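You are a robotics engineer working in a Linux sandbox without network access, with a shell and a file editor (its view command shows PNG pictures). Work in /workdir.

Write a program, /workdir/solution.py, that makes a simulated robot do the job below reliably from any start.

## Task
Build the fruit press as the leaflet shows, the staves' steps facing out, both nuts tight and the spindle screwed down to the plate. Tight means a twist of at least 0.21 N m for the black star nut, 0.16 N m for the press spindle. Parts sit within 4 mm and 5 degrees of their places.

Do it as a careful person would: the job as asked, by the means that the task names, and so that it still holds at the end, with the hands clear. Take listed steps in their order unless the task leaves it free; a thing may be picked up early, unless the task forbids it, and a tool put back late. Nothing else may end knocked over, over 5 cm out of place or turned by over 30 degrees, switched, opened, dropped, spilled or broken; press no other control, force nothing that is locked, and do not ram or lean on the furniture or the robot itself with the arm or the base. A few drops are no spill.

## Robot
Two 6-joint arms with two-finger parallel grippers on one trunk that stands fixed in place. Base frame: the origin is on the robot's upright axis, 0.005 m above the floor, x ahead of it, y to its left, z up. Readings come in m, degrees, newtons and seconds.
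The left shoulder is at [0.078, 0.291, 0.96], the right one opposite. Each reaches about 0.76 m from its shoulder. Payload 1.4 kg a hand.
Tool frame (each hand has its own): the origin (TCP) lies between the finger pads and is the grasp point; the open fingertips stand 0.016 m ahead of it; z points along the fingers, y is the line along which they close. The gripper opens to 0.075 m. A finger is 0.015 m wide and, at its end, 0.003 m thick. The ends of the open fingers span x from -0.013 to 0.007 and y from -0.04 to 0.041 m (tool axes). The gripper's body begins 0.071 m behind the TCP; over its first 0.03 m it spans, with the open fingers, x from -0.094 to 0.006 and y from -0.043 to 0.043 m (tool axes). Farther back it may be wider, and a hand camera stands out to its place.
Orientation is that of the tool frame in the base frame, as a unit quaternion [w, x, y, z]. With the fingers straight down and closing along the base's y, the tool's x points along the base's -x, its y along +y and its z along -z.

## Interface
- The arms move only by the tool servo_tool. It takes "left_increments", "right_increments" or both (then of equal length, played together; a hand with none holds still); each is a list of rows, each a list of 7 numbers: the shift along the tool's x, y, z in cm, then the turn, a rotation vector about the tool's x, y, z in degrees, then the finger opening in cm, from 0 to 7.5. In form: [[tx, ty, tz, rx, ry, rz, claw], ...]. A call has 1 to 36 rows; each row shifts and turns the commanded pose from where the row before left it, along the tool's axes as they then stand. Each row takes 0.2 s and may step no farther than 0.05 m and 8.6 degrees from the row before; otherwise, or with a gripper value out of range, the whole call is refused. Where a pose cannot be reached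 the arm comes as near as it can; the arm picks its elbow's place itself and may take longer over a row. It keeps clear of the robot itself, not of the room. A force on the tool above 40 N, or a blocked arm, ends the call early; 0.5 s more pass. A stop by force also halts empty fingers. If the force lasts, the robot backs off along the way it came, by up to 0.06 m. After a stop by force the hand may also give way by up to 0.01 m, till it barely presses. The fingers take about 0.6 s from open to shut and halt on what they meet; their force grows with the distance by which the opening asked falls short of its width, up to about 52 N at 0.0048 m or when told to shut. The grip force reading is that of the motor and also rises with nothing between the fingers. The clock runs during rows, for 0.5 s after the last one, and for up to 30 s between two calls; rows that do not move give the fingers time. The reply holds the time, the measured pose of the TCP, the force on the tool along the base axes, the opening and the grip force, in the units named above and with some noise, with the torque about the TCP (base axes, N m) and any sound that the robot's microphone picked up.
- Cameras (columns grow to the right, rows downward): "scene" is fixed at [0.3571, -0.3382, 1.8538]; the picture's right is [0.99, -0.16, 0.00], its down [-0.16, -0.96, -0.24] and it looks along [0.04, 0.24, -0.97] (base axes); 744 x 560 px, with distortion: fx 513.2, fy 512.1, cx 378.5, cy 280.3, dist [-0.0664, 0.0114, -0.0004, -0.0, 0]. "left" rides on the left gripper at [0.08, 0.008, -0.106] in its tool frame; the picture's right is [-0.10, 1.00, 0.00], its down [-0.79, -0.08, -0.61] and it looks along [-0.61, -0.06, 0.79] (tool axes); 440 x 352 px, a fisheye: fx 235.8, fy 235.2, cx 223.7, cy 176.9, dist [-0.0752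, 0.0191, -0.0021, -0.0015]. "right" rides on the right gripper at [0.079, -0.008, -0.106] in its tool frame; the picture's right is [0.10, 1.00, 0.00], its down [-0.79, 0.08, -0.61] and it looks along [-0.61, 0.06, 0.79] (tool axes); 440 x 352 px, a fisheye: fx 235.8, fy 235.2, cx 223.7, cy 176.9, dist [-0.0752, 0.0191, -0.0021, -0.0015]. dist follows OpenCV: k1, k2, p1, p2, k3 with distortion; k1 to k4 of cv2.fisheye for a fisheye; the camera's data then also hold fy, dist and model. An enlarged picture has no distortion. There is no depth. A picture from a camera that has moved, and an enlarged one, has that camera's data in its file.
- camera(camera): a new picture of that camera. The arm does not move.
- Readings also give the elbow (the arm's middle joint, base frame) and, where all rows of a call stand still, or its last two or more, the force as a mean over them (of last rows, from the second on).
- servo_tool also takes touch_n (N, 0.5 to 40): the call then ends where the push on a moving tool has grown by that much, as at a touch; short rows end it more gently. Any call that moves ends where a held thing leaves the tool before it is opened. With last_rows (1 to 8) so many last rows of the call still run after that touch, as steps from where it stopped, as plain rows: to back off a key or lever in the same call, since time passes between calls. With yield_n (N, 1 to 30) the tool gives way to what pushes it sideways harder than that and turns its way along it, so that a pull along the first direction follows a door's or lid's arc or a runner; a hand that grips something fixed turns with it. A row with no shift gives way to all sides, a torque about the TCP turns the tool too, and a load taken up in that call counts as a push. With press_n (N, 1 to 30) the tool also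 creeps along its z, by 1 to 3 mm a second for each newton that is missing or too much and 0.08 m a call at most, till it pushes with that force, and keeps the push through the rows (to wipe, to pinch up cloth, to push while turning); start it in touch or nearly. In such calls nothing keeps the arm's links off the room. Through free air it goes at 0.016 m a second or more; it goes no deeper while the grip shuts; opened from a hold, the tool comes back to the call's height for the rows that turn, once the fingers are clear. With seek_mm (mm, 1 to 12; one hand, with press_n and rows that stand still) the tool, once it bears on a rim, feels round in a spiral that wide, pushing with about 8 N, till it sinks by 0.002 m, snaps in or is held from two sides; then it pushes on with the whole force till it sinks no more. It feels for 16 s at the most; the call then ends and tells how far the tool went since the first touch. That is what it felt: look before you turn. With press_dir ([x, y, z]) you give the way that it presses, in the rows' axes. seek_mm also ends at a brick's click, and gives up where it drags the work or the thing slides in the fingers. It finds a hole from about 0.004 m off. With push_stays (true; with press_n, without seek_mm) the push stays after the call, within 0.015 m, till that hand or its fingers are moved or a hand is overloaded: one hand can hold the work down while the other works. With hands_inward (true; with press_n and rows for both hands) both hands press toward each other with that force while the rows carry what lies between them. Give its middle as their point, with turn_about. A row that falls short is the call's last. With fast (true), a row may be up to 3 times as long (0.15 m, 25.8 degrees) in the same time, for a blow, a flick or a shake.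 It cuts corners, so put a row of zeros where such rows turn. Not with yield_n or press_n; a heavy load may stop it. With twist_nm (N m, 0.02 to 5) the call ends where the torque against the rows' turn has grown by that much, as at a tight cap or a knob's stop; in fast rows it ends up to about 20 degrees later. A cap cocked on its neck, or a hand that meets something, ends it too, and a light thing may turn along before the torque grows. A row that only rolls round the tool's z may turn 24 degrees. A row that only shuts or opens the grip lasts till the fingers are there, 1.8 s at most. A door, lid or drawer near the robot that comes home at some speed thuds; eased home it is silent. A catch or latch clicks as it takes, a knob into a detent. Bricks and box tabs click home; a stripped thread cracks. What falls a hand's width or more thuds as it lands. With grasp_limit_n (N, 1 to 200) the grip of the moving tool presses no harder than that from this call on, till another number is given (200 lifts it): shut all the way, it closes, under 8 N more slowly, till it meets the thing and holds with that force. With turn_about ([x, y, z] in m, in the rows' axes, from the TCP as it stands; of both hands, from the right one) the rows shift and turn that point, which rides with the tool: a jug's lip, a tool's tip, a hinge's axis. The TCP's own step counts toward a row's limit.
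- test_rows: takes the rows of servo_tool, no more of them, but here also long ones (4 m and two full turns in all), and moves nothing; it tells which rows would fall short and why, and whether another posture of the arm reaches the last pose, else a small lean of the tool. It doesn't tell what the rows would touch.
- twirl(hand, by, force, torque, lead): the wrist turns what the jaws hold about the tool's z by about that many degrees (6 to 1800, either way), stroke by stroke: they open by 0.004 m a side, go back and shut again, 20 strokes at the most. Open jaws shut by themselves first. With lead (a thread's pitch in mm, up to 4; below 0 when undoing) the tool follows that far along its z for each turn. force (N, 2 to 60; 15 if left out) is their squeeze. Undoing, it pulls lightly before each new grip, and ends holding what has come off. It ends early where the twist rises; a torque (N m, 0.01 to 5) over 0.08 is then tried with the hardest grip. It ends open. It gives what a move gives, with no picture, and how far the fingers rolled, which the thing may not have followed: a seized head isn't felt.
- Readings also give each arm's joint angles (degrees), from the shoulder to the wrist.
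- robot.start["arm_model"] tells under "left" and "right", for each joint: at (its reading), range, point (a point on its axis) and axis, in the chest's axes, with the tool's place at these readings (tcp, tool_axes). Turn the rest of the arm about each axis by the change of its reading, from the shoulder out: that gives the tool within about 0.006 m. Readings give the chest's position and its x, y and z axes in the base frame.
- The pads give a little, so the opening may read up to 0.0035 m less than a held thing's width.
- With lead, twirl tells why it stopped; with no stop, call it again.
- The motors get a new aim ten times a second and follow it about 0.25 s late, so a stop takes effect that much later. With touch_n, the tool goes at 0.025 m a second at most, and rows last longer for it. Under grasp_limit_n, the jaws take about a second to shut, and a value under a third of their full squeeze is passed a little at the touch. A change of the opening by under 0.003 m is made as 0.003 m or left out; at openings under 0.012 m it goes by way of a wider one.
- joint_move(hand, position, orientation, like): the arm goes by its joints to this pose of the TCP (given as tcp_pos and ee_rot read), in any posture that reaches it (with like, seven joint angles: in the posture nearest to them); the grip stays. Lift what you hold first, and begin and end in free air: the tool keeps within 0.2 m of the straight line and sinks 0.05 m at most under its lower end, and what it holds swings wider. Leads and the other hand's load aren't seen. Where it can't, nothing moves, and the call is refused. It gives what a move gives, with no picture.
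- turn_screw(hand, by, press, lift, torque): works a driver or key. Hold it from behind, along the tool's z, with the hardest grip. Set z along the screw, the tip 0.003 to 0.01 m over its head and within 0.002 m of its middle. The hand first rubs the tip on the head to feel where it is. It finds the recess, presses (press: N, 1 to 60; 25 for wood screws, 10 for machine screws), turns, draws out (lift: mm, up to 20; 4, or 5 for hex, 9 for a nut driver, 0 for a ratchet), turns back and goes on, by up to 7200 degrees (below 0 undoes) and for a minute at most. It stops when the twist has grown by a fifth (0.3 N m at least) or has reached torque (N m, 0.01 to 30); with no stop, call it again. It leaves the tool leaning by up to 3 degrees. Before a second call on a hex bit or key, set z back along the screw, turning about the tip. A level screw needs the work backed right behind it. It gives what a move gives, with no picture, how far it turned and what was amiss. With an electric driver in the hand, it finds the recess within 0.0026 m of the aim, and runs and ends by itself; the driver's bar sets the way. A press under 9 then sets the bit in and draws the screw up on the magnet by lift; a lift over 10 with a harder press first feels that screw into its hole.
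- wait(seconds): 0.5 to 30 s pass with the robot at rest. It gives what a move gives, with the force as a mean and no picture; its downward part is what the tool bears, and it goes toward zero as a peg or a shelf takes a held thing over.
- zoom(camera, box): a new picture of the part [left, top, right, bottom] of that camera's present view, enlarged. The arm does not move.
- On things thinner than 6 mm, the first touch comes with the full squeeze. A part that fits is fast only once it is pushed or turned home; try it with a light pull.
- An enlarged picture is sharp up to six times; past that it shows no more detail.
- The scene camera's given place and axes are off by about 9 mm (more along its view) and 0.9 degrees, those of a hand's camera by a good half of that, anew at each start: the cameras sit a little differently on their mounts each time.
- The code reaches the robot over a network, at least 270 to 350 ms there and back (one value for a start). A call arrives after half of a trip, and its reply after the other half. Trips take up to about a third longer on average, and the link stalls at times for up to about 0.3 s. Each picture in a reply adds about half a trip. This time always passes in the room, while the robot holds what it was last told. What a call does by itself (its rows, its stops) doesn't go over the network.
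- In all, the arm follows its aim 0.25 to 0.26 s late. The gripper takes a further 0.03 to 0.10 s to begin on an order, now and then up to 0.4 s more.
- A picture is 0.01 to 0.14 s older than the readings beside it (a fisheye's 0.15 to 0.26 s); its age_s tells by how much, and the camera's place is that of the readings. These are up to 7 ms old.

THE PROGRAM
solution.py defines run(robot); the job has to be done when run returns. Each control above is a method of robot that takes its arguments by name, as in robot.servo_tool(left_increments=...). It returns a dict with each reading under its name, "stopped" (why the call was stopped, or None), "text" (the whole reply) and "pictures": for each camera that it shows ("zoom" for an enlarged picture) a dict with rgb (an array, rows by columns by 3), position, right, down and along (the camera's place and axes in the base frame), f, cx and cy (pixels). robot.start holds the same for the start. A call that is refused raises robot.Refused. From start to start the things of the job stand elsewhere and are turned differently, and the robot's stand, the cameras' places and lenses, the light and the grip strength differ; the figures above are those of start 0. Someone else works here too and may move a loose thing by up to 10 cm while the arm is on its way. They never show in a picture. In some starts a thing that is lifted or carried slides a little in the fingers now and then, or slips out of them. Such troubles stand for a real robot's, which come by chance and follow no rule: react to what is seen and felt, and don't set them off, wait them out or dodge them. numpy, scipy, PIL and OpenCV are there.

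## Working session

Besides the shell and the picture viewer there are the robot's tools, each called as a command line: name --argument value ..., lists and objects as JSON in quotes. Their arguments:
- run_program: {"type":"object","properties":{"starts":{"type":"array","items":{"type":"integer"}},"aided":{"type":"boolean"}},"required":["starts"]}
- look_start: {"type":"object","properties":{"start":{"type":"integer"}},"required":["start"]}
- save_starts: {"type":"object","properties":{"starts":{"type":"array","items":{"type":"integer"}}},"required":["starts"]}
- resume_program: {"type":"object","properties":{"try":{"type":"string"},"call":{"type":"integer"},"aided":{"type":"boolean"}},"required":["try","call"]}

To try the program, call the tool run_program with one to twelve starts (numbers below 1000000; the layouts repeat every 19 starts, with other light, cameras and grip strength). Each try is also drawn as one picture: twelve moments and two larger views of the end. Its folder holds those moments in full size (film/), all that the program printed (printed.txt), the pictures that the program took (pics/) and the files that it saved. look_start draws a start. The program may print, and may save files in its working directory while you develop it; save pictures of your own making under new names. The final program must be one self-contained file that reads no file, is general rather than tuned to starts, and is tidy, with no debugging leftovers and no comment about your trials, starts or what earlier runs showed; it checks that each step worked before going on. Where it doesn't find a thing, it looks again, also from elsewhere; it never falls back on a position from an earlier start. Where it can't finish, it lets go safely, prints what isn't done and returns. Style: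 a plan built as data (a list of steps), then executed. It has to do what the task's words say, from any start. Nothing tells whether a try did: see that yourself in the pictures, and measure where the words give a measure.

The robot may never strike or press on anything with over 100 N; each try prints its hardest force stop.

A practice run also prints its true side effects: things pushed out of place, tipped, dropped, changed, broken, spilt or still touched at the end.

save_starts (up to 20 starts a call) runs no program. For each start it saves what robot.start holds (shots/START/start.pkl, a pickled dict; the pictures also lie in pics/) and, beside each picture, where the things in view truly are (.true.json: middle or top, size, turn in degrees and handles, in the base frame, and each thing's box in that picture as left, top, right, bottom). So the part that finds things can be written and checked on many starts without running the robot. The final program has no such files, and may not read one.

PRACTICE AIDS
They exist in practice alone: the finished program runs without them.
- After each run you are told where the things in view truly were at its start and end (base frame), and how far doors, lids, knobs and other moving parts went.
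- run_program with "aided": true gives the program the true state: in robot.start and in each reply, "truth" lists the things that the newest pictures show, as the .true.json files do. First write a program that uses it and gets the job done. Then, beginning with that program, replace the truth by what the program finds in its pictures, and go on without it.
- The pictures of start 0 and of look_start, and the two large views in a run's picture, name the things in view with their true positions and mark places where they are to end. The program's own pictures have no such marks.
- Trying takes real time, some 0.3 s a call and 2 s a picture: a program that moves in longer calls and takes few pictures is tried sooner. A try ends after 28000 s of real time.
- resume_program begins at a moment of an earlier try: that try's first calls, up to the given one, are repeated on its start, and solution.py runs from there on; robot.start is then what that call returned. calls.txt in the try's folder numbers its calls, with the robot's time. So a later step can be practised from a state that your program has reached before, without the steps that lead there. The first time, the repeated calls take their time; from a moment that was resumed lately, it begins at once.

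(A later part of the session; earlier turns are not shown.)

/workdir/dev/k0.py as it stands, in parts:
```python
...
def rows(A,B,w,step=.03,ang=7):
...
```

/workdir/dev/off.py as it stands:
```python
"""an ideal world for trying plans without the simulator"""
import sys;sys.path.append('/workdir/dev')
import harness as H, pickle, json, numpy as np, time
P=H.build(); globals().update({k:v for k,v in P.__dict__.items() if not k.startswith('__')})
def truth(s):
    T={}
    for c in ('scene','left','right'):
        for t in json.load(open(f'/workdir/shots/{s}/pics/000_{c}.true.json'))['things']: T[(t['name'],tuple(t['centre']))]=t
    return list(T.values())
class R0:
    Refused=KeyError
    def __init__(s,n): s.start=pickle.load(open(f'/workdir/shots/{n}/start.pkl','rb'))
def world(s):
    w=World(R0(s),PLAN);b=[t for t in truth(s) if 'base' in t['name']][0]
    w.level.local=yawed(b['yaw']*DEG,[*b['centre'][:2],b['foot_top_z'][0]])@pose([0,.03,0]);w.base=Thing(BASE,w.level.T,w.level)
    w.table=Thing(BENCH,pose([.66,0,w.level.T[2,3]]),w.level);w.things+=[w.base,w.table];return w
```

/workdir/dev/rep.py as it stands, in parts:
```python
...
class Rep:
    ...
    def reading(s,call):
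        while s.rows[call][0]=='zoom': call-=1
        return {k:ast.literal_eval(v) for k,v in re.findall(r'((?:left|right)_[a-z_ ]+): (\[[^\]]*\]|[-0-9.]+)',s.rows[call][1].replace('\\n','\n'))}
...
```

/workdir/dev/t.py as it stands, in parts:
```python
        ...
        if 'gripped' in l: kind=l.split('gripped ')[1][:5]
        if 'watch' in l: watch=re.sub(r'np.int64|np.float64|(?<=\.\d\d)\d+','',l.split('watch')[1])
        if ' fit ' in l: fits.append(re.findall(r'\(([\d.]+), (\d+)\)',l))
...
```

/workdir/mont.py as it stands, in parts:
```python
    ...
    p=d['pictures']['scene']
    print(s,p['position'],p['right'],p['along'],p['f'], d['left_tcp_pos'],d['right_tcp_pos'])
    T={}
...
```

```bash
cd /workdir && python - <<'E'
import sys; sys.path.append('dev')
from rep import *
r=Rep('048_start1048')
for c in list(range(400,428))+list(range(432,452)):
    n,rest,_=r.rows[c]
    if n=='zoom': continue
    x=r.reading(c); hand='right' if 'right' in rest[:30] else 'left'
    t=rest[rest.find('}'):][:130]
    print(c,n[:5],hand,x['right_joint angles'],x['right_tcp_pos'],x['right_contact_force'], t if 'time_s' not in t[:12] else '')
E
grep nudge runs/048_start1048/log.txt | awk '{n=substr($1,2)+0} n>=409&&n<=427' | sed 's/  */ /g'
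```

```text
400 servo left [17.3, 22.9, 0.0, 108.5, -19.0, 113.2, 10.6] [0.5949, -0.1944, 0.958] [-1.1, 0.4, 0.4] 
401 servo left [17.3, 22.9, 0.0, 108.5, -19.0, 113.2, 10.6] [0.5949, -0.1943, 0.958] [-0.5, -0.5, 0.1] 
402 joint left [17.3, 22.9, 0.0, 108.5, -19.0, 113.2, 10.6] [0.5949, -0.1944, 0.958] [1.1, 1.0, -0.9] 
403 servo right [17.3, 22.9, 0.0, 108.5, -19.0, 113.2, 10.6] [0.5949, -0.1943, 0.9579] [-0.5, -0.5, -0.6] 
404 servo right [40.9, 70.9, 0.0, 36.5, 7.1, 53.9, -19.8] [0.5345, 0.2239, 0.9025] [-1.9, -1.6, 0.6] 
405 joint right [40.8, 70.9, 0.0, 36.5, 7.1, 53.9, -19.9] [0.5346, 0.2238, 0.9027] [-1.0, 0.2, 0.5] 
410 servo right [40.8, 77.1, 0.0, 28.2, 8.9, 53.8, -20.1] [0.5414, 0.2295, 0.885] [9.8, 7.8, -1.2] 
411 servo right [40.6, 79.4, 0.0, 19.6, 11.9, 53.7, -20.3] [0.5491, 0.2337, 0.9138] [-5.1, -5.0, 1.7] 
412 servo right [40.7, 80.3, 0.0, 23.4, 11.9, 53.7, -19.8] [0.5419, 0.2286, 0.8742] [3.0, 2.1, 0.6] 
413 servo right [40.6, 81.1, 0.0, 16.8, 13.7, 53.8, -19.5] [0.549, 0.2332, 0.908] [-3.4, -3.1, 2.0] 
414 servo right [40.6, 83.6, 0.0, 20.4, 14.4, 53.6, -20.1] [0.539, 0.2253, 0.8492] [-1.5, -1.0, -1.6] 
415 servo right [40.7, 82.4, 0.0, 22.7, 13.8, 53.8, -20.0] [0.5374, 0.2243, 0.848] [7.4, 6.6, -0.3] 
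416 servo right [40.7, 82.3, 0.0, 21.8, 15.6, 54.4, -20.2] [0.5375, 0.2226, 0.8498] [-4.1, -2.7, -0.7] 
417 servo right [40.7, 82.4, 0.0, 18.7, 17.4, 54.0, -20.2] [0.5386, 0.2249, 0.867] [-1.2, -0.2, 0.9] 
418 servo right [40.6, 85.3, 0.0, 18.9, 11.7, 52.8, -20.9] [0.5428, 0.2302, 0.8483] [3.4, 3.3, -1.9] 
420 servo right [40.6, 86.8, 0.0, 16.5, 12.6, 53.4, -19.8] [0.5441, 0.2301, 0.8447] [-2.3, -3.3, 1.4] 
421 servo right [40.6, 84.2, 0.0, 23.5, 6.4, 53.3, -20.1] [0.5456, 0.2317, 0.8432] [7.6, 7.6, 2.7] 
422 servo right [40.6, 83.7, 0.0, 24.2, 6.2, 53.3, -20.3] [0.5457, 0.2315, 0.8445] [-1.8, -1.6, 0.7] 
423 servo right [40.7, 83.5, 0.0, 24.3, 6.6, 54.0, -20.1] [0.5468, 0.2307, 0.8444] [9.3, 7.5, -0.6] 
424 servo right [40.7, 83.5, 0.0, 24.3, 7.0, 53.5, -20.2] [0.5447, 0.2306, 0.844] [1.3, 1.5, -0.2] 
425 servo right [40.6, 83.7, 0.0, 23.2, 8.6, 53.5, -20.2] [0.5444, 0.2291, 0.8439] [1.5, 0.8, -0.7] 
426 servo right [40.7, 84.2, 0.0, 22.8, 7.3, 53.6, -19.5] [0.5454, 0.2314, 0.8444] [7.9, 7.2, -0.1] 
427 servo right [40.6, 84.6, 0.0, 21.9, 8.2, 53.6, -19.6] [0.5457, 0.2304, 0.844] [6.8, 6.6, 0.7] 
433 servo right [40.8, 83.8, 0.0, 20.6, 13.0, 53.5, -20.5] [0.5397, 0.2278, 0.8484] [3.2, 2.6, 2.7] 
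434 servo right [40.6, 82.8, 0.0, 22.1, 13.1, 53.5, -20.1] [0.54, 0.2252, 0.8496] [5.4, 5.0, 0.2] 
435 servo right [40.7, 82.2, 0.0, 23.1, 12.9, 53.5, -20.2] [0.5381, 0.2255, 0.8504] [-3.6, -2.8, -1.2] 
436 servo right [40.6, 82.2, 0.0, 22.2, 14.1, 53.5, -19.4] [0.5383, 0.2242, 0.8539] [2.3, 1.3, -0.3] 
437 servo right [40.7, 82.1, 0.0, 22.9, 13.8, 54.1, -19.8] [0.5386, 0.224, 0.8499] [7.3, 7.1, -3.1] 
438 servo right [40.7, 82.2, 0.0, 22.3, 14.0, 53.6, -19.9] [0.5377, 0.2253, 0.8531] [1.4, 0.6, -0.1] 
439 servo right [40.7, 82.2, 0.0, 19.5, 15.6, 53.6, -19.9] [0.5394, 0.2268, 0.8678] [-3.3, -4.2, 0.2] 
440 servo right [40.6, 85.2, 0.0, 17.0, 16.2, 53.5, -20.1] [0.54, 0.2252, 0.8498] [1.2, 1.5, -1.6] 
441 servo right [40.7, 83.6, 0.0, 22.3, 10.3, 52.8, -20.8] [0.5408, 0.2295, 0.8482] [3.4, 3.0, -1.0] 
443 servo right [40.7, 83.8, 0.0, 22.1, 10.1, 53.7, -19.9] [0.5433, 0.229, 0.8468] [0.7, 0.9, 0.2] 
444 servo right [40.8, 83.7, 0.0, 23.0, 8.6, 53.8, -19.9] [0.5431, 0.2313, 0.8454] [3.6, 2.9, -2.7] 
445 servo right [40.8, 83.7, 0.0, 22.2, 9.4, 53.7, -20.0] [0.5428, 0.2314, 0.8488] [3.7, 3.2, -2.0] 
446 servo right [40.8, 83.8, 0.0, 21.7, 9.3, 53.6, -20.3] [0.5441, 0.2322, 0.8521] [-4.8, -5.4, 0.3] 
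447 servo right [40.7, 84.6, 0.0, 21.5, 9.4, 53.6, -20.1] [0.5445, 0.2304, 0.8435] [6.5, 5.7, -2.2] 
448 servo right [40.8, 84.1, 0.0, 19.3, 10.4, 53.6, -20.2] [0.5459, 0.2335, 0.8631] [-3.1, -1.3, 1.3] 
449 servo right [40.8, 83.7, 0.0, 24.1, 7.1, 53.1, -20.3] [0.542, 0.2323, 0.843] [-6.1, -5.3, 0.9] 
450 servo right [40.8, 83.6, 0.0, 22.7, 9.8, 54.1, -20.4] [0.5435, 0.2289, 0.8451] [-4.9, -3.6, -1.2] 
451 servo right [40.8, 83.6, 0.0, 22.1, 9.7, 54.1, -20.4] [0.5446, 0.2304, 0.8504] [4.0, 4.3, -0.4] 
[410 633] nudge [ 0. 5.22 -7.59 1.39 0. -0.23] [-0.02 6.22 -8.27 1.82 -0.07 -0.2 ]
[411 634] nudge [-0.17 2.76 -6.88 2.92 -0.05 0. ] [-0.16 2.25 -8.62 3.01 -0.13 -0.18]
[412 636] nudge [-0.06 2.5 -1.82 1.54 0. 0.57] [0.05 0.89 3.79 0. 0.01 0.48]
[413 638] nudge [-0.18 0.97 -4.88 1.39 -0.01 0. ] [-0.09 0.87 -6.6 1.75 0.11 0.31]
[414 640] nudge [-0.08 1.6 -0.82 0.79 -0.1 -0.23] [ 0.02 2.45 3.61 0.73 -0.22 -0.59]
[415 642] nudge [ 0. 0. -7.42 2.83 0.37 0. ] [ 0.07 -1.18 2.3 -0.6 0.2 0.07]
[416 644] nudge [ 0. 0. -7.35 2.4 0.29 -0.22] [ 0.02 -0.07 -0.91 1.78 0.58 -0.2 ]
[417 646] nudge [ 0. 0. -6.45 0.51 -0.41 0. ] [ 0.01 0.06 -3.11 1.8 -0.34 0. ]
[420 651] nudge [-0.09 1.04 -4.04 0. 1. 1.14] [ 0. 1.52 -2.4 0.89 0.63 1.09]
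[421 653] nudge [-0.03 0.42 -3.32 0. 0.47 0.06] [ 0.01 -2.63 7.02 -6.15 -0.12 -0.27]
[422 655] nudge [ 0. 0.86 -5.69 3.86 0.51 0. ] [-0.01 -0.48 0.69 -0.21 -0.01 -0.19]
[423 657] nudge [ 0. 1. -5.78 3.43 0.45 0.63] [ 0.04 -0.19 0.09 0.39 0.74 0.15]
[424 659] nudge [ 0. 1.27 -6.23 3.47 -0.25 0. ] [ 0. -0.03 -0.01 0.4 -0.51 -0.08]
[425 660] nudge [-0.05 1.51 -6.6 3.22 0. 0. ] [-0.07 0.26 -1.08 1.59 0.01 -0.01]
[426 662] nudge [ 0.03 1.43 -5.81 1.61 0. 0.5 ] [ 0.07 0.52 -0.38 -1.27 0.06 0.7 ]
[427 664] nudge [-0.07 0.87 -5.28 2.76 0. -0.16] [-0.08 0.36 -0.9 0.89 -0.03 -0.1 ]
```

```bash
cd /workdir && cat src/d_kin.py
```

```text
# ---------------------------------------------------------------- kinematics, in the frame of an arm's shoulder

SHOULDER = {"left": np.array([0.06, 0.3, 0.957]), "right": np.array([0.06, -0.3, 0.957])}
READING_ROOT = {hand: pose([*place[:2], 0.96]) for hand, place in SHOULDER.items()}
MIRROR = {"left": np.array([-1, 1, 1, 1, -1, -1]), "right": np.ones(6)}
READING_ZERO = np.array([0, 0, 0, 0, 90, 0]) * DEG
JOINT_RANGE = np.array([[-140, -85, 20, -89, -89, -119], [140, 115, 172, 89, 89, 119]]) * DEG
OFFSET, UPPER, FORE, FORE_BEND, WRIST = 0.02, 0.264, 0.25225, 13.76 * DEG, 0.074
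TCP = np.array([0.044, 0, 0.1663])
JOINT_AXES = (2, 1, 1, 1, 0, 2)
JOINT_PLACES = np.array([0 * Z, OFFSET * X, UPPER * Z, FORE * rot(-FORE_BEND * Y)[:, 2], WRIST * Z, 0 * Z])


def links(q):
    """The poses of the six links and of the tool."""
    T, out = np.eye(4), []
    for axis, place, angle in zip(JOINT_AXES, JOINT_PLACES, np.moveaxis(q, -1, 0)):
        T = T @ poses(place, axis_turn(axis, angle))
        out.append(T)
    return np.array(out + [T @ pose(TCP)])


def forward(q):
    return links(q)[-1]


def jacobian(chain, point):
    """How a point that rides on the tool shifts and turns with each joint."""
    axes = chain[range(6), :3, JOINT_AXES]
    return np.c_[np.cross(axes, point - chain[:6, :3, 3]), axes].T


def inverse(T):
    """Joint angles for tool poses; a pose out of reach gives an elbow at the end of its range."""
    R = T[..., :3, :3]
    centre = T[..., :3, 3] - R @ TCP
    yaw = bearing(centre)
    R = axis_turn(2, -yaw) @ R
    total = np.arctan2(R[..., 0, 2], R[..., 2, 2]) % (2 * np.pi)
    swing = -np.arcsin(np.clip(R[..., 1, 2], -1, 1))
    roll = np.arctan2(R[..., 1, 0], R[..., 1, 1])
    out = norm(centre[..., :2], axis=-1) - OFFSET - WRIST * np.sin(total)
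    up = centre[..., 2] - WRIST * np.cos(total)
    bend = np.arccos(np.clip((out ** 2 + up ** 2 - UPPER ** 2 - FORE ** 2) / (2 * UPPER * FORE), -1, np.cos(JOINT_RANGE[0, 2] - FORE_BEND)))
    shoulder = np.arctan2(out, up) - np.arctan2(FORE * np.sin(bend), UPPER + FORE * np.cos(bend))
    elbow = bend + FORE_BEND
    return np.stack([yaw, shoulder, elbow, total - shoulder - elbow, swing, roll], -1)


def in_range(q):
    return ((q > JOINT_RANGE[0] + DEG) & (q < JOINT_RANGE[1] - DEG)).all()


def awkwardness(q):
    """A cost that grows toward the joints' ends, and is infinite where too little room is left to steer."""
    room = np.minimum(q - JOINT_RANGE[0], JOINT_RANGE[1] - q) / DEG
    cost = (np.maximum(1 - room / [30, 30, 30, 20, 45, 25], 0) ** 2 * [1, 1, 4, 1, 3, 1]).sum(-1)
    return np.where((room > [3, 3, 4, 4, 10, 4]).all(-1), cost, np.inf)


def weight_torque(q):
    chain = links(q)
    masses = ((1, 1.3, JOINT_PLACES[2] / 2), (2, 1.0, JOINT_PLACES[3] / 2), (3, 0.45, JOINT_PLACES[4] / 2),
              (5, 1.15, (0.007, 0, 0.066)))
    return sum(-9.81 * mass * jacobian(chain, apply(chain[k], at))[2] * (np.arange(6) <= k) for k, mass, at in masses)


def read_pose(reading, hand):
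    w, x, y, z = reading[hand + "_ee_rot"]
    return pose(reading[hand + "_tcp_pos"], Rotation.from_quat([x, y, z, w]).as_matrix())


def read_joints(reading, hand):
    """The motors' angles, sharpened with the finer readings of the tool's and the elbow's places."""
    q = (np.delete(reading[hand + "_joint angles"], 2) * DEG - READING_ZERO) * MIRROR[hand]
    chain, T = READING_ROOT[hand] @ links(q), read_pose(reading, hand)
    tool, elbow = chain[6, :3, 3], chain[2, :3, 3]
    J = np.vstack([jacobian(chain, tool), jacobian(chain, elbow)[:3] * (np.arange(6) < 2), np.eye(6)])
    miss = np.r_[T[:3, 3] - tool, rotvec(T[:3, :3] @ chain[6, :3, :3].T), reading[hand + "_elbow"] - elbow, np.zeros(6)]
    weight = 1 / np.repeat([0.1, 0.9, 0.3, 0.6, 0.6], 3)
    return q + np.linalg.lstsq(J * weight[:, None], miss * weight, rcond=None)[0]
```

```bash
cd /workdir && grep "base shift\|drag\|plan \|pull" runs/048_start1051/log.txt | sed 's/np.int64//g; s/  */ /g; s/\(\.[0-9][0-9]\)[0-9]*/\1/g' | cut -c1-130 | awk '/base shift/ && !/0\. 0\. 0\./{n++; if(n>25) next} {print}' | head -70; for s in 1013 1032; do echo == $s; grep "drag\|pull\|shift \[0. 0. 0" runs/04*_start$s/log.txt | sed 's/np.int64//g; s/  */ /g; s/\(\.[0-9][0-9]\)[0-9]*/\1/g' | cut -c1-130 | head -14; done
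```

```text
[105 137] plan cup 0.09 [(0), (3)] right 83 lean 18 2
[156 240] base shift [0. 0. 0.] 120.31 0
[156 240] base shift [-24.04 34.44 -0. ] 117.25 1
[156 240] base shift [-34.37 24.14 -0. ] 110.94 1
[156 240] base shift [-40.55 10.93 -0. ] 115.08 2
[156 240] base shift [-41.85 -3.6 -0. ] 118.44 2
[156 240] base shift [-38.09 -17.7 -0. ] 116.99 1
[156 240] base shift [-29.74 -29.66 -0. ] 113.57 0
[156 240] base shift [-17.8 -38.04 -0. ] 120.82 1
[156 240] base shift [ -3.72 -41.83 -0. ] 131.21 1
[156 240] base shift [ 10.81 -40.58 -0. ] 145.41 1
[156 240] base shift [-67.59 18.21 -0. ] 115.05 2
[156 240] base shift [-69.74 -6. -0. ] 119.02 3
[156 240] base shift [-63.48 -29.49 -0. ] 121.24 3
[156 240] base shift [-49.57 -49.43 -0. ] 123.59 2
[156 240] base shift [-29.67 -63.4 -0. ] 123.44 1
[156 240] base shift [ -6.2 -69.72 -0. ] 144.95 1
[156 240] base shift [-96.56 26.02 -0. ] 127.83 4
[156 240] base shift [-99.63 -8.58 -0. ] 123.83 3
[156 240] base shift [-90.69 -42.13 -0. ] 127.96 4
[156 240] base shift [-70.81 -70.61 -0. ] 132.43 4
[156 240] base shift [-42.39 -90.57 -0. ] 125.58 1
[156 240] base shift [-134.5 -11.58 -0. ] 131.66 3
[156 240] base shift [-122.43 -56.88 -0. ] 135.84 4
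[156 240] base shift [-95.59 -95.33 -0. ] 138.11 4
[156 240] base shift [ -57.23 -122.27 -0. ] 137.37 2
[156 240] plan stave 0.98 [(3), (15)] right 53 lean 66 5
[218 359] base shift [0. 0. 0.] 121.36 0
[218 359] base shift [-24.04 34.44 -0. ] 118.74 1
[218 359] plan stave 0.0 [(3), (13)] right 32 lean 54 2
[289 474] base shift [0. 0. 0.] 121.64 0
[289 474] plan stave 0.78 [(0), (9)] right 13 lean 54 5
[346 589] base shift [0. 0. 0.] 123.08 0
[346 589] plan stave 47.99 [(0), (7)] right 12 lean 48 5
[346 589] plan stave 5.14 [(0), (203), (685)] left 23 lean 0 6
[376 669] plan stave 2.11 [(0), (5)] right 53 lean 66 4
[434 750] base shift [0. 0. 0.] 120.82 0
[434 750] plan stave 48.5 [(3), (5)] right 12 lean 48 3
[434 750] plan stave 6.47 [(3), (583), (733)] right 6 lean 12 11
[464 826] plan stave 3.08 [(3), (4)] right 396 lean 72 2
[519 893] base shift [0. 0. 0.] 118.60 0
[519 893] plan stave 0.31 [(2), (5)] right 31 lean 48 2
[577 997] base shift [0. 0. 0.] 118.02 0
[577 997] drag right black hoop 3.10 1.11 [-49.24 8.68 0. ] 4.1 14 0 [14.08 66.76 58.04 8.79 2.37 -1.39]
[577 997] drag right black hoop 4.95 1.11 [-49.24 8.68 0. ] 8.12 22 0 [13.75 65.6 57.48 6.5 2.24 -1.7 ]
[577 997] drag right black hoop 3.83 1.38 [-40. 0. 0.] 6.12 22 0 [ 9.65 64.01 66.32 -4.12 -9.08 -10.3 ]
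[577 997] drag right black hoop 5.49 1.11 [-49.24 8.68 0. ] 8.78 22 15 [18.53 64.61 62.5 -4.39 14.84 6.23]
[577 997] drag right black hoop 5.37 1.38 [-40. 0. 0.] 8.78 22 0 [12.98 60.98 70.27 -9.67 1.69 -2.36]
[577 997] drag right black hoop 6.39 1.38 [-40. 0. 0.] 10.07 22 0 [ 9.32 60.89 75.82 -20.6 -10.47 -8.58]
[577 997] drag right black hoop 6.08 1.70 [-39.39 -6.95 0. ] 8.78 22 15 [ 10.04 60.79 76.05 -20.78 -9.91 -8.27]
[577 997] drag right steel hoop 3.72 1.38 [-40. 0. 0.] 3.50 9 0 [13.16 66.85 58.16 8.56 1.64 -2.12]
[577 997] drag right steel hoop 5.73 1.11 [-49.24 8.68 0. ] 7.92 9 -15 [12.65 63.18 62.98 3.41 1.42 -2.43]
[577 997] drag right steel hoop 4.06 1.38 [-40. 0. 0.] 5.97 14 0 [ 9.81 64.38 66.05 -4.24 -8.95 -10.2 ]
[577 997] drag right steel hoop 5.44 1.11 [-49.24 8.68 0. ] 8.61 22 15 [18.21 67.05 58.3 -2.69 14.58 6.04]
[577 997] drag right steel hoop 5.26 1.38 [-40. 0. 0.] 8.61 22 0 [12.89 63.29 66.35 -8.07 1.6 -2.42]
[577 997] drag right steel hoop 6.50 1.38 [-40. 0. 0.] 9.83 14 0 [ 9.48 61.36 75.69 -20.95 -10.33 -8.5 ]
[577 997] drag right steel hoop 5.97 1.70 [-39.39 -6.95 0. ] 8.61 22 15 [ 10.14 62.92 72.43 -19.3 -9.82 -8.23]
[577 997] drag right plate 3.27 1.11 [-49.24 8.68 0. ] 0.0 8 32 [ 14.73 76.12 58.51 -26.67 13.04 76.22]
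[577 997] drag right plate 3.27 1.11 [-49.24 8.68 0. ] 0.0 8 32 [ 17.17 77.59 62.01 -36.77 25.55 77.87]
[577 997] drag right plate 3.27 1.11 [-49.24 8.68 0. ] 0.0 8 32 [ 18.41 79.32 56.62 -31.44 36.44 81.08]
[577 997] drag right plate 3.65 1.11 [-49.24 8.68 0. ] 0.0 8 -32 [ 21.3 86.84 40.74 -25.25 19.97 -73.46]
[577 997] drag right plate 3.27 1.11 [-49.24 8.68 0. ] 0.0 8 32 [ 14.7 74.3 61.89 -28.24 13.02 76.21]
[577 997] drag right plate 3.15 1.46 [-45.96 38.57 0. ] 0.0 26 0 [ 16.31 76.62 52.76 -21.16 15.22 -48.02]
[577 997] drag right plate 3.27 1.11 [-49.24 8.68 0. ] 0.0 8 32 [ 16.18 75.81 65.19 -38.28 24.59 77.61]
[577 997] plan black hoop 5.23 [(0), (3), (161)] left 278 lean 48 14
[577 997] plan black hoop 5.23 [(0), (3), (161)] left 278 lean 48 14
[606 1073] plan black hoop 0.23 [(0), (1)] right 13 lean 54 2
[623 1108] drag right black hoop 3.03 1.10 [-49.24 8.68 0. ] 4.07 14 0 [14.03 66.28 59.13 8.06 2.14 -1.47]
[661 1177] plan stave 1.91 [(0), (3)] right 73 lean 72 2
[721 1260] base shift [0. 0. 0.] 66.80 0
== 1013
[153 248] base shift [0. 0. 0.] 0.69 0
[211 337] base shift [0. 0. 0.] 0.87 0
[266 416] base shift [0. 0. 0.] 0.69 0
[321 503] base shift [0. 0. 0.] 0.69 0
[378 596] base shift [0. 0. 0.] 0.70 0
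[433 685] base shift [0. 0. 0.] 0.50 0
[491 783] base shift [0. 0. 0.] 0.30 0
[577 936] base shift [0. 0. 0.] 0.10 0
[661 1072] drag right False 3.73 2.29 [-112.76 -41.04 0. ] -20 42 75 26 0 [15.1 76.42 44.9 18.37 13.13 86.99]
[1064 1719] drag right False 4.21 0.40 [-59.09 10.42 0. ] -30 42 -25 17 0 [11.5 81.64 28.72 33.57 23.85 0.49]
[1064 1719] drag right False 1.81 0.62 [-40. 0. 0.] -20 42 -25 17 0 [10.89 74.84 43.18 22.76 17.23 -8.68]
== 1032
[159 266] base shift [0. 0. 0.] 0.5 0
[216 361] base shift [0. 0. 0.] 0.5 0
[272 452] base shift [0. 0. 0.] 0.74 0
[325 526] base shift [0. 0. 0.] 0.72 0
[391 628] base shift [0. 0. 0.] 0.72 0
[444 700] base shift [0. 0. 0.] 0.93 0
[502 792] base shift [0. 0. 0.] 2.37 0
[586 929] base shift [0. 0. 0.] 1.94 0
[681 1092] drag right None 3.66 1.30 [-122.16 -44.46 0. ] -0.0 26 0 [ 9.63 79.51 38.23 21.73 13.68 62.16]
```

View /workdir/runs/048_start1051/film.png

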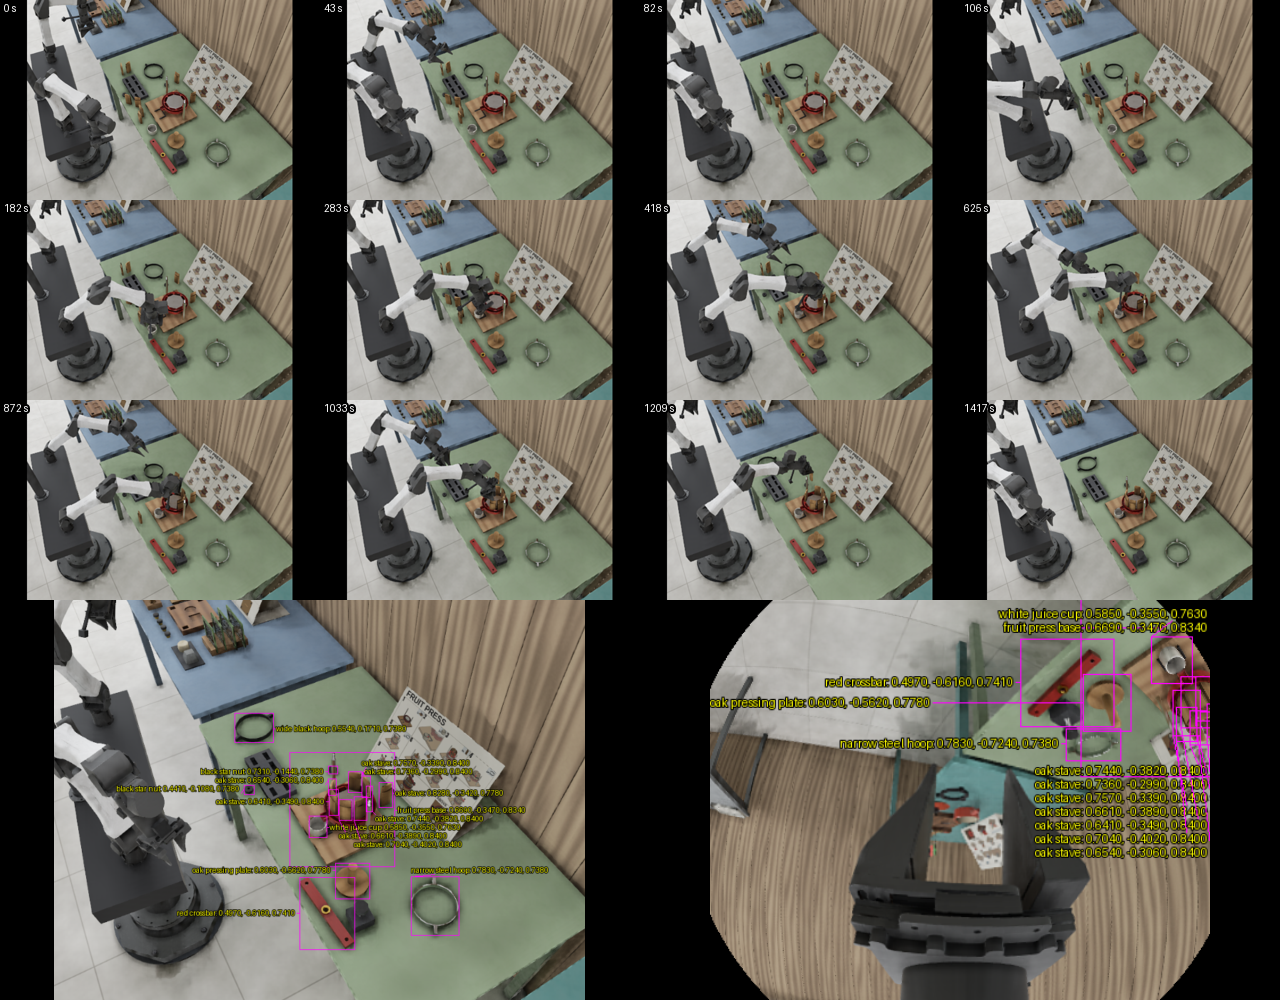

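```bash
cd /workdir && ./lr 048_start1056 1770 1850 settle | head -30;  ./lr 048_start1056 2030 2080 settle | head -16; echo; ./lr 048_start1053 895 1060 "settle\|drag" | head -30; echo;  ./lr 048_start1057 960 1005 "drag" | head -24
```

```text
1778 CHECKPOINT step17 real 4526 cpu 146 MB 354
1778 plan spindle 8.0 [(0), (15), (460)] right 308 lean 0 4
1789 gripped spindle 308 12.0 15.0 1.00 |2x 1 (0.74, 242)
1790 Setback with the spindle in its thread: the fingers did not close properly on the spindle
1790 TROUBLE the spindle in its thread the fingers did not close properly on the spindle ['run:86', 'start_thread:56', 'fetch:189', 'take:176', 'pick_
1807 CHECKPOINT step17 real 4565 cpu 149 MB 354 |1x 1 (0.74, 197)
1807 plan spindle 8.0 [(0), (15), (460)] right 310 lean 12 4
1819 gripped spindle 310 12.0 15.0 1.00 |2x 1 (0.72, 242)
1820 Setback with the spindle in its thread: the fingers did not close properly on the spindle
1820 TROUBLE the spindle in its thread the fingers did not close properly on the spindle ['run:86', 'start_thread:56', 'fetch:189', 'take:176', 'pick_
1835 CHECKPOINT step17 real 4599 cpu 151 MB 354 |1x 1 (0.74, 198)
1835 plan spindle 8.0 [(0), (15), (460)] right 311 lean 18 4
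1844 gripped spindle 311 12.0 15.0 1.00 |2x 1 (0.72, 256)
1846 Setback with the spindle in its thread: the fingers did not close properly on the spindle
1846 TROUBLE the spindle in its thread the fingers did not close properly on the spindle ['run:86', 'start_thread:56', 'fetch:189', 'take:176', 'pick_
2032 searched [0.52 -0.5 0.78] 2 []
2032 CHECKPOINT search real 4870 cpu 174 MB 354
2041 CHECKPOINT step17 real 4881 cpu 176 MB 354
2041 plan spindle 8.18 [(0), (312), (459)] right 314 lean 36 4
2052 gripped spindle 314 12.0 14.7 0.00 |2x 1 (0.72, 248)
2055 in hand [0.74 -0.47 1.08 0.43 -0.74 -0.36] |1x 2 (0.72, 247)
2066 plan spindle 0.0 [(0), (11)] right 149 lean 72 3 |3x 2 (0.7, 308)
2078 gripped spindle 149 41.0 40.9 0.00 |2x 1 (0.75, 257)

897 plan plate 5.43 [(0), (6)] left 806 lean 24 2 |1x 2 (0.84, 238)
897 plan plate 5.43 [(0), (41)] left 806 lean 24 2
906 gripped plate 806 26.0 24.7 0.00 |2x 1 (0.84, 230)
909 in hand [0.06 0.06 -1.4 0.36 -0.16 0.05] |1x 2 (0.84, 291)
918 lugs 17.2 1.2 0.0 |2x 2 (0.85, 377)
928 Setback with the black hoop round the staves' feet: the black hoop is not where it was expected |20x 2 (0.17, 466)
962 searched [0.83 0.25 0.78] 2 [] |4x 1 (0.82, 229)
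962 CHECKPOINT search real 2630 cpu 576 MB 339
968 CHECKPOINT step9 real 2638 cpu 577 MB 339
968 plan plate 0.72 [(0), (9)] left 297 lean 48 6
968 plan plate 0.72 [(0), (9)] left 297 lean 48 6
979 gripped plate 297 26.0 25.0 0.00 |2x 1 (0.83, 238)
982 in hand [-0.16 -0.07 0.84 0.31 -0.84 -0.31] |1x 2 (0.82, 235)
991 lugs 20.4 1.9 0.0 |2x 2 (0.83, 365)
1002 Setback with the black hoop round the staves' feet: the black hoop is not where it was expected |20x 2 (0.12, 392)
1036 searched [0.83 0.25 0.78] 2 [] |4x 1 (0.8, 232)
1036 CHECKPOINT search real 2827 cpu 608 MB 339
1042 CHECKPOINT step9 real 2835 cpu 609 MB 339
1042 plan plate 0.0 [(0), (9)] left 297 lean 48 2
1042 plan plate 0.0 [(0), (9)] left 297 lean 48 2
1053 gripped plate 297 26.0 24.8 0.00 |2x 1 (0.84, 238)
1056 in hand [0.85 -0.04 0.16 0.29 0.49 -0.34] |1x 2 (0.83, 236)

964 lugs 32.6 4.5 0.0 |1x 2 (0.85, 237)
964 plan black hoop 1.46 [(0), (1)] right 10 lean 36 3
971 lugs 31.6 5.2 0.0 |1x 2 (0.84, 403)
971 settle [0.44 0.2 -11.52 0.52 -0.06 -0.73] 1.51
972 settle [-0.77 6.08 -1.72 1.27 0.23 -0.19] 1.68
973 settle [-0.63 2.27 -1.5 0.31 0.05 -0.13] 0.65
975 settle [-0.47 3.63 -3.52 1.2 0.21 -0.07] 3.61 |1x 1 (0.83, 167)
976 settle [0.71 -0.49 -0.59 -0.15 -0.05 0.48] 0.69
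977 gripped black hoop 10 9.2 9.6 0.00
978 !! servo_tool stopped in row 9 (right hand): the held thing left the tool; the commanded pose is now the measured one ['stopped in row 9 (right ha
979 Setback with the black hoop round the staves' feet: stopped in row 9 (right hand): the held thing left the tool; the commanded pose is now the mea
979 TROUBLE the black hoop round the staves' feet stopped in row 9 (right hand): the held thing left the tool; the commanded pose is now the measured 
999 searched [0.29 -0.66 0.78] 2 [] |1x 1 (0.79, 229)
999 CHECKPOINT search real 2213 cpu 331 MB 353
1005 CHECKPOINT step9 real 2223 cpu 331 MB 353
1005 plan black hoop 1.42 [(0), (1)] right 10 lean 36 3
```

```bash
cd /workdir && cat -n src/h_world.py | sed -n 150,424p
```

```text
   150	            best = max(best, (self.look([self.eye], [self.base], 0.025, 2), self.belief.save()), key=first)
   151	            self.belief.restore(before)
   152	            if best[0] > GOOD_FIT:
   153	                break
   154	        self.belief.restore(best[1])
   155	        if best[0] < POOR_FIT:
   156	            raise Trouble("the press's base is nowhere to be seen")
   157	
   158	    def find_furniture(self):
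   159	        for arm in self.arms:
   160	            arm.travel([displaced(arm, arm.q, 0.1 * Z), self.parking[arm]])
   161	        evidence = Evidence([self.eye.zoom((0, 0), self.eye.size)], self.level.T[2, 3])
   162	        table = evidence.table()
   163	        self.base = Thing(BASE, shifted(self.level.T, 1.8 * MM * Z), self.level)
   164	        self.locate_base(evidence, table, self.level, 12)
   165	        self.table = Thing(BENCH, shifted(table, (self.level.T - table)[2, 3] * Z), self.level)
   166	        self.things[1:] = [self.base, self.table]
   167	        views = self.frozen(evidence.views)
   168	        yaws = bearing(table[:3, 0]) + np.arange(-130, -49, 5) * DEG
   169	        guesses = [shifted(T, (self.level.T - T)[2, 3] * Z) for _, T in evidence.candidates(LEAFLET, [UPRIGHT], 3, table, yaws)]
   170	        self.leaflet = max((self.try_pose(LEAFLET, T, views, 0.04) for T in guesses), key=lambda option: option[0].quality)[1]
   171	        self.things.append(self.leaflet)
   172	
   173	    def try_pose(self, kind, T, views, reach, tilt=0.0, instead=None):
   174	        """Fit a supposed thing, maybe instead of a known one, to frozen views, leaving the belief alone."""
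   175	        thing, belief = Thing(kind, T, self.level), Belief()
   176	        turn = min(reach / kind.mesh.radius / DEG, 25)
   177	        belief.loosen(thing, (reach / MM, reach / MM, tilt), (tilt, tilt, turn), pose(thing.centre()))
   178	        for view in views:
   179	            belief.loosen(view.camera, 0, 0.05 / norm(view.camera.T[:3, 3] - T[:3, 3]))
   180	        return fit(belief, views, [thing], [other for other in self.things if other is not instead], reach, 160)[thing], thing
   181	
   182	    def ways_round(self, kind, T, views, tilt, instead=None):
   183	        """Fit a supposed thing as given, and then in the ways round that look much the same."""
   184	        others = [T @ flip for flip in kind.flips if (T @ flip)[2, 2] > -0.7]
   185	        return [self.try_pose(kind, turned, views, 0.004, tilt, instead) for turned in (T, *others)]
   186	
   187	    def turned_round(self, eyes, thing):
   188	        """Whether new pictures show a part the other way round than believed; the belief is put right."""
   189	        if not thing.kind.flips:
   190	            return False
   191	        options = self.ways_round(thing.kind, thing.T, self.frozen(self.pictures(eyes, thing.skin())), 2, thing)
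   192	        result, likeliest = max(options, key=lambda option: support(option[0]))
   193	        LOG("  ways round", [round(support(option[0])) for option in options])  # DEV
   194	        if support(result) < 1.1 * max(support(options[0][0]), 10):
   195	            return False
   196	        thing.put(likeliest.T, thing.parent)
   197	        self.belief.reset(thing, 1.5, 2, pose(thing.centre()))
   198	        return True
   199	
   200	    def lugs_elsewhere(self, eyes, hoop):
   201	        """Whether new pictures show a hoop's lugs at another place round its ring; the belief is put right."""
   202	        yaws, views = np.arange(-90, 90, 2) * DEG, self.pictures(eyes, apply(hoop.T, hoop.mesh.radius * unit(hoop.kind.skin)))
   203	        scores = np.zeros(len(yaws))
   204	        for view in views:
   205	            others = [body for body in (*self.things, *view.blockers) if body is not hoop and view.overlap(body, hoop)]
   206	            spread = 0.0009 * view.f / view.disc(hoop)[2]
   207	            for k, yaw in enumerate(yaws):
   208	                turned_hoop = Frame(hoop.T @ yawed(yaw), None, hoop.mesh)
   209	                edges = Edges(Rendering(view, [turned_hoop, *others]), turned_hoop, int(2 * spread) + 3, 2000)
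   210	                on_lugs = norm(edges.points[:, :2], axis=1) > hoop.mesh.radius - 0.02
   211	                scores[k] += (edges.match(spread)[2] - 0.3)[on_lugs] @ edges.worth[on_lugs] / spread
   212	        LOG("  lugs", round(scores[np.abs(yaws) < 5 * DEG].max(), 1), round(scores[np.abs(yaws) > 5 * DEG].max(), 1), yaws[scores.argmax()] / DEG)  # DEV
   213	        yaw = yaws[np.argmax(scores + 2 * (np.abs(yaws) < DEG) + 3 * (np.abs(yaws) < 11 * DEG))]
   214	        hoop.put(hoop.T @ yawed(yaw), hoop.parent)
   215	        return abs(yaw) > 5 * DEG
   216	
   217	    def propped_up(self, eyes, thing, quality):
   218	        """Whether a part agrees with new pictures clearly better than `quality` once it may tilt; the belief is put right."""
   219	        if thing is self.base:
   220	            return False
   221	        before = self.belief.save()
   222	        self.belief.loosen(thing, 5, 6, pose(thing.centre()))
   223	        if self.look(eyes, [thing], 0.012, 10) > max(SEEN_FIT[0], quality + 0.08):
   224	            self.keep_on_table(thing)
   225	            return True
   226	        self.belief.restore(before)
   227	        return False
   228	
   229	    def missing(self, kind):
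   230	        return dict(STOCK)[kind] - sum(thing.kind is kind for thing in self.things)
   231	
   232	    def seats(self, kind):
   233	        """The poses in which a kind of part can stand in its rack or holder, or sit on the press."""
   234	        places = self.base.T @ self.steps[kind].places[::1 + kind.turns // 24 * 23] if kind in self.steps else []
   235	        return [*[thing.T @ seat for thing in self.things for seat in SEATS.get((kind, thing.kind), ())], *places]
   236	
   237	    def perches(self, kind, views):
   238	        """Poses, each with how well its edges agree, in which a hoop may sit or hang on the staves; steel shows no colour there."""
   239	        slants = [pose(np.array([x, 0, z]) * MM, slope * DEG * Y) for x, z, slope in ((8, 143, 10), (32, 135, 20), (60, 115, 35), (60, 85, 5))]
   240	        places = self.base.T @ np.array([yawed(a * DEG) @ slant @ yawed((90 - a) * DEG) for a in range(0, 360, 30) for slant in slants])
   241	        views = self.clear_views(views, Thing(kind, places[0], None))
   242	        options = [self.try_pose(kind, T, views, 0.016, 10) for T in (*self.seats(kind), *places)]
   243	        return [(result.quality, thing.T) for result, thing in options if result.quality > SEEN_FIT[0] and result.count > 100]
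   244	
   245	    def keep_on_table(self, thing):
   246	        sunk = self.table.T[2, 3] - apply(thing.T, thing.mesh.points)[:, 2].min()
   247	        thing.put(shifted(thing.T, max(sunk - 0.5 * MM, 0) * Z), thing.parent)
   248	
   249	    def classify(self, thing):
   250	        """Count a part as fitted if it sits at one of its places on the press, and else as loose."""
   251	        if thing.kind in self.steps:
   252	            self.keep_on_table(thing)
   253	            step, local = self.steps[thing.kind], inv(self.base.T) @ thing.T
   254	            thing.place = Frame(min(step.places, key=lambda T: norm(twist(inv(T) @ local) * np.repeat([1, 0.01], 3))), self.base)
   255	            fitted = thing.sits_well(thread=step.thread)
   256	            thing.put(thing.T, self.base if fitted else self.level)
   257	            thing.tight = thing.tight and thing.sits_well()
   258	
   259	    def fit_table(self, views):
   260	        self.things.remove(self.table)
   261	        self.table.local = self.try_pose(BENCH, self.table.T, views, 0.03)[1].local
   262	        self.things.append(self.table)
   263	
   264	    def clear_views(self, views, thing, most=6):
   265	        """The views that show a supposed thing best, from different sides."""
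   266	        skin, options, chosen = thing.skin(), [], []
   267	        for view in views:
   268	            uv = view.project(skin)
   269	            if view.inside(uv).mean() > 0.5:
   270	                others = [body for body in (*self.things, *view.blockers) if body is not self.table and view.overlap(body, thing)]
   271	                depth = apply(inv(view.camera.T), skin)[:, 2]
   272	                shown = (view.inside(uv) & (Rendering(view, others).cast(uv)[1] > depth)).mean()
   273	                options.append([shown * np.sqrt(min(view.f / depth.mean(), 2000)), unit(view.camera.T[:3, 3] - skin[0]), view])
   274	        while options and len(chosen) < most:
   275	            options.sort(key=first)
   276	            _, way, view = options.pop()
   277	            chosen.append(view)
   278	            for option in options:
   279	                option[0] *= 1 - 0.8 * np.exp(-norm(option[1] - way) ** 2 / 0.1)
   280	        return chosen
   281	
   282	    def recognise(self, kind, T, views, evidence):
   283	        """Fit a supposed thing; gives its merit, from edges and colours, and the thing."""
   284	        views = self.clear_views(views, Thing(kind, T, None))
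   285	        tilt = 0 if T[2, 2] > 0.99 and T[2, 3] < self.level.T[2, 3] + MM else 7
   286	        options = [self.try_pose(kind, T, views, 0.007, tilt)]
   287	        for turn in (45, 90, 135) if kind is STAVE and not tilt else ():
   288	            if max(result.quality for result, _ in options) < GOOD_FIT:
   289	                options.append(self.try_pose(kind, T @ yawed(turn * DEG), views, 0.007))
   290	        T = max(options, key=lambda option: option[0].quality)[1].T
   291	        result, thing = max(self.ways_round(kind, T, views, tilt), key=lambda option: support(option[0]))
   292	        mirroring = kind is STEEL_HOOP and norm(thing.centre() - apply(self.base.T, 0.16 * Z)) < 0.11
   293	        colour = 0.35 if mirroring else evidence.score(kind, thing.T)
   294	        LOG("   cand", kind.name, T[:3, 3], round(T[2, 2], 1), colour, *result)  # DEV
   295	        return (result.count > 25) * min(result.quality, (result.quality + colour) * 0.62), thing
   296	
   297	    def take_stock(self, views, thorough=False):
   298	        """Add the missing things that frozen views show: upright, fallen or, if thorough, lying on other things."""
   299	        evidence = Evidence(views, self.level.T[2, 3])
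   300	        evidence.explain([thing for thing in self.things if thing is not self.table], views)
   301	        for stage, (kind, _) in itertools.product(range(2 + thorough), STOCK):
   302	            while self.missing(kind):
   303	                sets = tumbled(kind) if stage == 2 else [kind.rests[stage:1 + 9 * stage] or kind.rests]
   304	                guesses = [guess for rests in sets for guess in evidence.candidates(kind, rests, self.missing(kind) + 1 + stage % 2, self.table.T)]
   305	                guesses += sorted(((evidence.score(kind, T), T) for T in self.seats(kind)), key=first)[-self.missing(kind) - 1:]
   306	                guesses += self.perches(kind, views) if kind is STEEL_HOOP and stage == 1 and self.fitted(BLACK_HOOP) else []
   307	                options, found = [self.recognise(kind, T, views, evidence) for score, T in sorted(guesses, key=first)[-20:] if score > 0.1], []
   308	                for merit, thing in sorted(options, key=first, reverse=True):
   309	                    self.classify(thing)
   310	                    if merit > FAIR_FIT and self.missing(kind) and self.plausible(thing):
   311	                        found.append(thing)
   312	                        self.things.append(thing)
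   313	                        self.may_have_moved(thing, 1.5, 3)
   314	                if not found:
   315	                    break
   316	                evidence.explain(found, views)
   317	
   318	    def plausible(self, thing):
   319	        """Whether a supposed thing rests on something and isn't inside anything."""
   320	        points = thing.skin() if thing.kind in HOOPS else np.vstack([thing.skin(), thing.centre()])
   321	        if thing.parent is self.base:
   322	            return room(points, self.fitted(thing.kind)) > -0.003
   323	        solid = [other for other in self.things if other.kind not in (BENCH, LEAFLET) and (thing.kind, other.kind) not in SEATS]
   324	        solid = [other for other in solid if thing.kind not in HOOPS or other not in self.fitted(STAVE)]  # these give way
   325	        return room(points, solid) > -0.003 and room(points, self.things) < 0.005
   326	
   327	    def may_have_moved(self, thing, mm, degrees):
   328	        """Add doubt about where a thing stands; only one that lies askew may also have tilted."""
   329	        askew = bool(thing.T[2, 2] < 0.9999)
   330	        self.belief.loosen(thing, (mm, mm, 0.2 + askew), (2 * askew, 2 * askew, degrees), pose(thing.centre()))
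   331	
   332	    def search(self, everywhere):
   333	        """Look for missing things round where they were last seen, and then maybe for missing parts all over the table."""
   334	        spots = apply(self.table.T, grid((-0.29, -0.06), np.linspace(-0.5, 0.5, 6), [0.02]))
   335	        for k, target in enumerate(self.last_seen + everywhere * sorted(spots, key=norm)):
   336	            if not any(map(self.missing, dict(STOCK) if k < len(self.last_seen) else self.steps)):
   337	                break
   338	            views, places = [], []
   339	            while len(places) < 2 and (arm := self.peer(target, self.arms, 0.33, places)):
   340	                places.append(arm.eye.frame.T[:3, 3])
   341	                views += self.frozen(arm.eye.tiles(self.work_area(target)))
   342	            self.park()
   343	            self.take_stock(views + self.frozen(self.eye.tiles(self.work_area())), thorough=True)
   344	            LOG("  searched", target, len(places), [kind.name for kind in self.steps if self.missing(kind)])  # DEV
   345	            CHECKPOINT(self, "search", views)  # DEV
   346	        self.last_seen = []
   347	
   348	    def forget(self, thing):
   349	        if thing is not self.base:
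   350	            self.things.remove(thing)
   351	            self.last_seen.append(np.r_[thing.centre()[:2], self.level.T[2, 3] + 0.04])
   352	
   353	    def check(self, things):
   354	        """Look closely at some things that stand together, and forget those that aren't there; a lost part may cover a stand."""
   355	        arm = self.peer(np.mean([thing.centre() for thing in things], 0), self.arms, 0.26)
   356	        for thing in things:
   357	            fitted = thing.parent is self.base
   358	            self.may_have_moved(thing, *((1, 1.5) if fitted else (4, 8)))
   359	            least = 0.25 if thing.kind in (RACK, HOLDER) and any(map(self.missing, self.steps)) else SEEN_FIT[fitted]
   360	            if self.look([self.eye, *([arm.eye] if arm else [])], [thing, self.base][:1 + fitted], 0.008, 4) > least:
   361	                self.classify(thing)
   362	            else:
   363	                self.forget(thing)
   364	            LOG("  checked", thing.kind.name, thing in self.things, thing.parent is self.base, thing.place and thing.off() / np.repeat([MM, DEG], 3))  # DEV
   365	
   366	    def review(self):
   367	        """See whether everything still is where it is believed to be, and search for what isn't."""
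   368	        self.may_have_moved(self.base, 1, 0.5)
   369	        if self.look([self.eye], [self.base], 0.008, 2) < FAIR_FIT:
   370	            self.park()
   371	            self.may_have_moved(self.base, 10, 5)
   372	            if self.look([self.eye], [self.base], 0.025, 4) < FAIR_FIT:
   373	                self.locate_base(Evidence([self.eye.zoom((0, 0), self.eye.size)], self.level.T[2, 3]), self.table.T, self.base, 0)
   374	        self.search(everywhere=False)
   375	        views = self.frozen(self.eye.tiles(self.work_area()))
   376	        for thing in [thing for thing in self.things if thing.kind in dict(STOCK)]:
   377	            result, seen = self.try_pose(thing.kind, thing.T, views, 0.004, instead=thing)
   378	            if result.count > 60 and (result.quality < SEEN_FIT[thing.parent is self.base] or norm(seen.centre() - thing.centre()) > 0.006):
   379	                LOG("  suspect", thing.kind.name, *result, (seen.centre() - thing.centre()) / MM)  # DEV
   380	                if result.quality > GOOD_FIT:
   381	                    self.may_have_moved(thing, 5, 5)
   382	                self.check([thing])
   383	        self.search(everywhere=True)
   384	
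   385	    def calibrate(self, arm):
   386	        """Learn where a hand's camera sits and how far the joints' readings are off; gives views of the table."""
   387	        for opening, reach in ((WIDE_OPEN, 0.014), (0.025, 0.004), (WIDE_OPEN, 0.003)):
   388	            arm.grip(opening)
   389	            tips = np.vstack([apply(finger.T, finger.mesh.points[:16]) for finger in arm.fingers])
   390	            best_fit(self.belief, [arm.eye.at(tips, 0.015)], arm.fingers, [arm.tool], reach, 3 if reach > 0.01 else 1)
   391	        target, seen, views = apply(self.base.T, (0, -0.01, 0.07)), [], []
   392	        for attempt in range(10):
   393	            q, place = viewpoints(arm, target, [*self.things, Shadow(self.other(arm), 0.04)], (0.33, 0.42, 0.52), (-50, 0, 50) if seen else (0,))
   394	            high = arm.balls(arm.chain(q), WIDE_OPEN)[..., 2].min(1) > self.base.T[2, 3] + (0.24 if len(seen) > 2 else 0.28)
   395	            q, place = q[high], place[high]
   396	            fresh = cdist(q * [1.5, 1, 1, 1.5, 1.5, 0.6], np.array(seen) * [1.5, 1, 1, 1.5, 1.5, 0.6]).min(1) if seen else -np.abs(q[:, 4:]).sum(1)
   397	            self.move_any((arm, posture) for posture in q[np.argsort(awkwardness(q) + 2 * norm(place - target, axis=1) - fresh)])
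   398	            seen.append(arm.q)
   399	            reach = np.clip(2 * self.belief.doubt(self.base, arm.eye.frame), 0.006, 0.05)
   400	            quality = self.look([arm.eye], [self.base], reach, 8)
   401	            LOG("  cal", arm.hand, arm.q / DEG, reach / MM, quality, arm.offsets() / DEG)  # DEV
   402	            if attempt > 2 and quality > POOR_FIT:
   403	                views.append(self.frozen(arm.eye.tiles(self.work_area(target, 0.36))))
   404	            if len(views) == 3:
   405	                return sum(views, [])
   406	        raise Trouble(f"the {arm.hand} hand's camera does not recognise the base")
   407	
   408	    def survey(self):
   409	        self.find_furniture()
   410	        views = []
   411	        for arm in self.arms:
   412	            views += self.calibrate(arm)
   413	            side = np.sign((inv(self.table.T) @ arm.root.T)[1, 3] - (inv(self.table.T) @ self.other(arm).root.T)[1, 3])
   414	            for aside in (0.2, 0.38):
   415	                target = apply(self.table.T, (-0.2, (inv(self.table.T) @ self.base.T)[1, 3] + aside * side, 0.03))
   416	                if self.peer(target, [arm], 0.34):
   417	                    views += self.frozen(arm.eye.tiles(self.work_area(target)))
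   418	            self.park()
   419	        self.look([self.eye], [self.base])
   420	        views += self.frozen(self.eye.tiles(self.work_area()))
   421	        CHECKPOINT(self, "survey", views)  # DEV
   422	        self.fit_table(views)
   423	        self.take_stock(views)
   424	        self.surveyed = True
```

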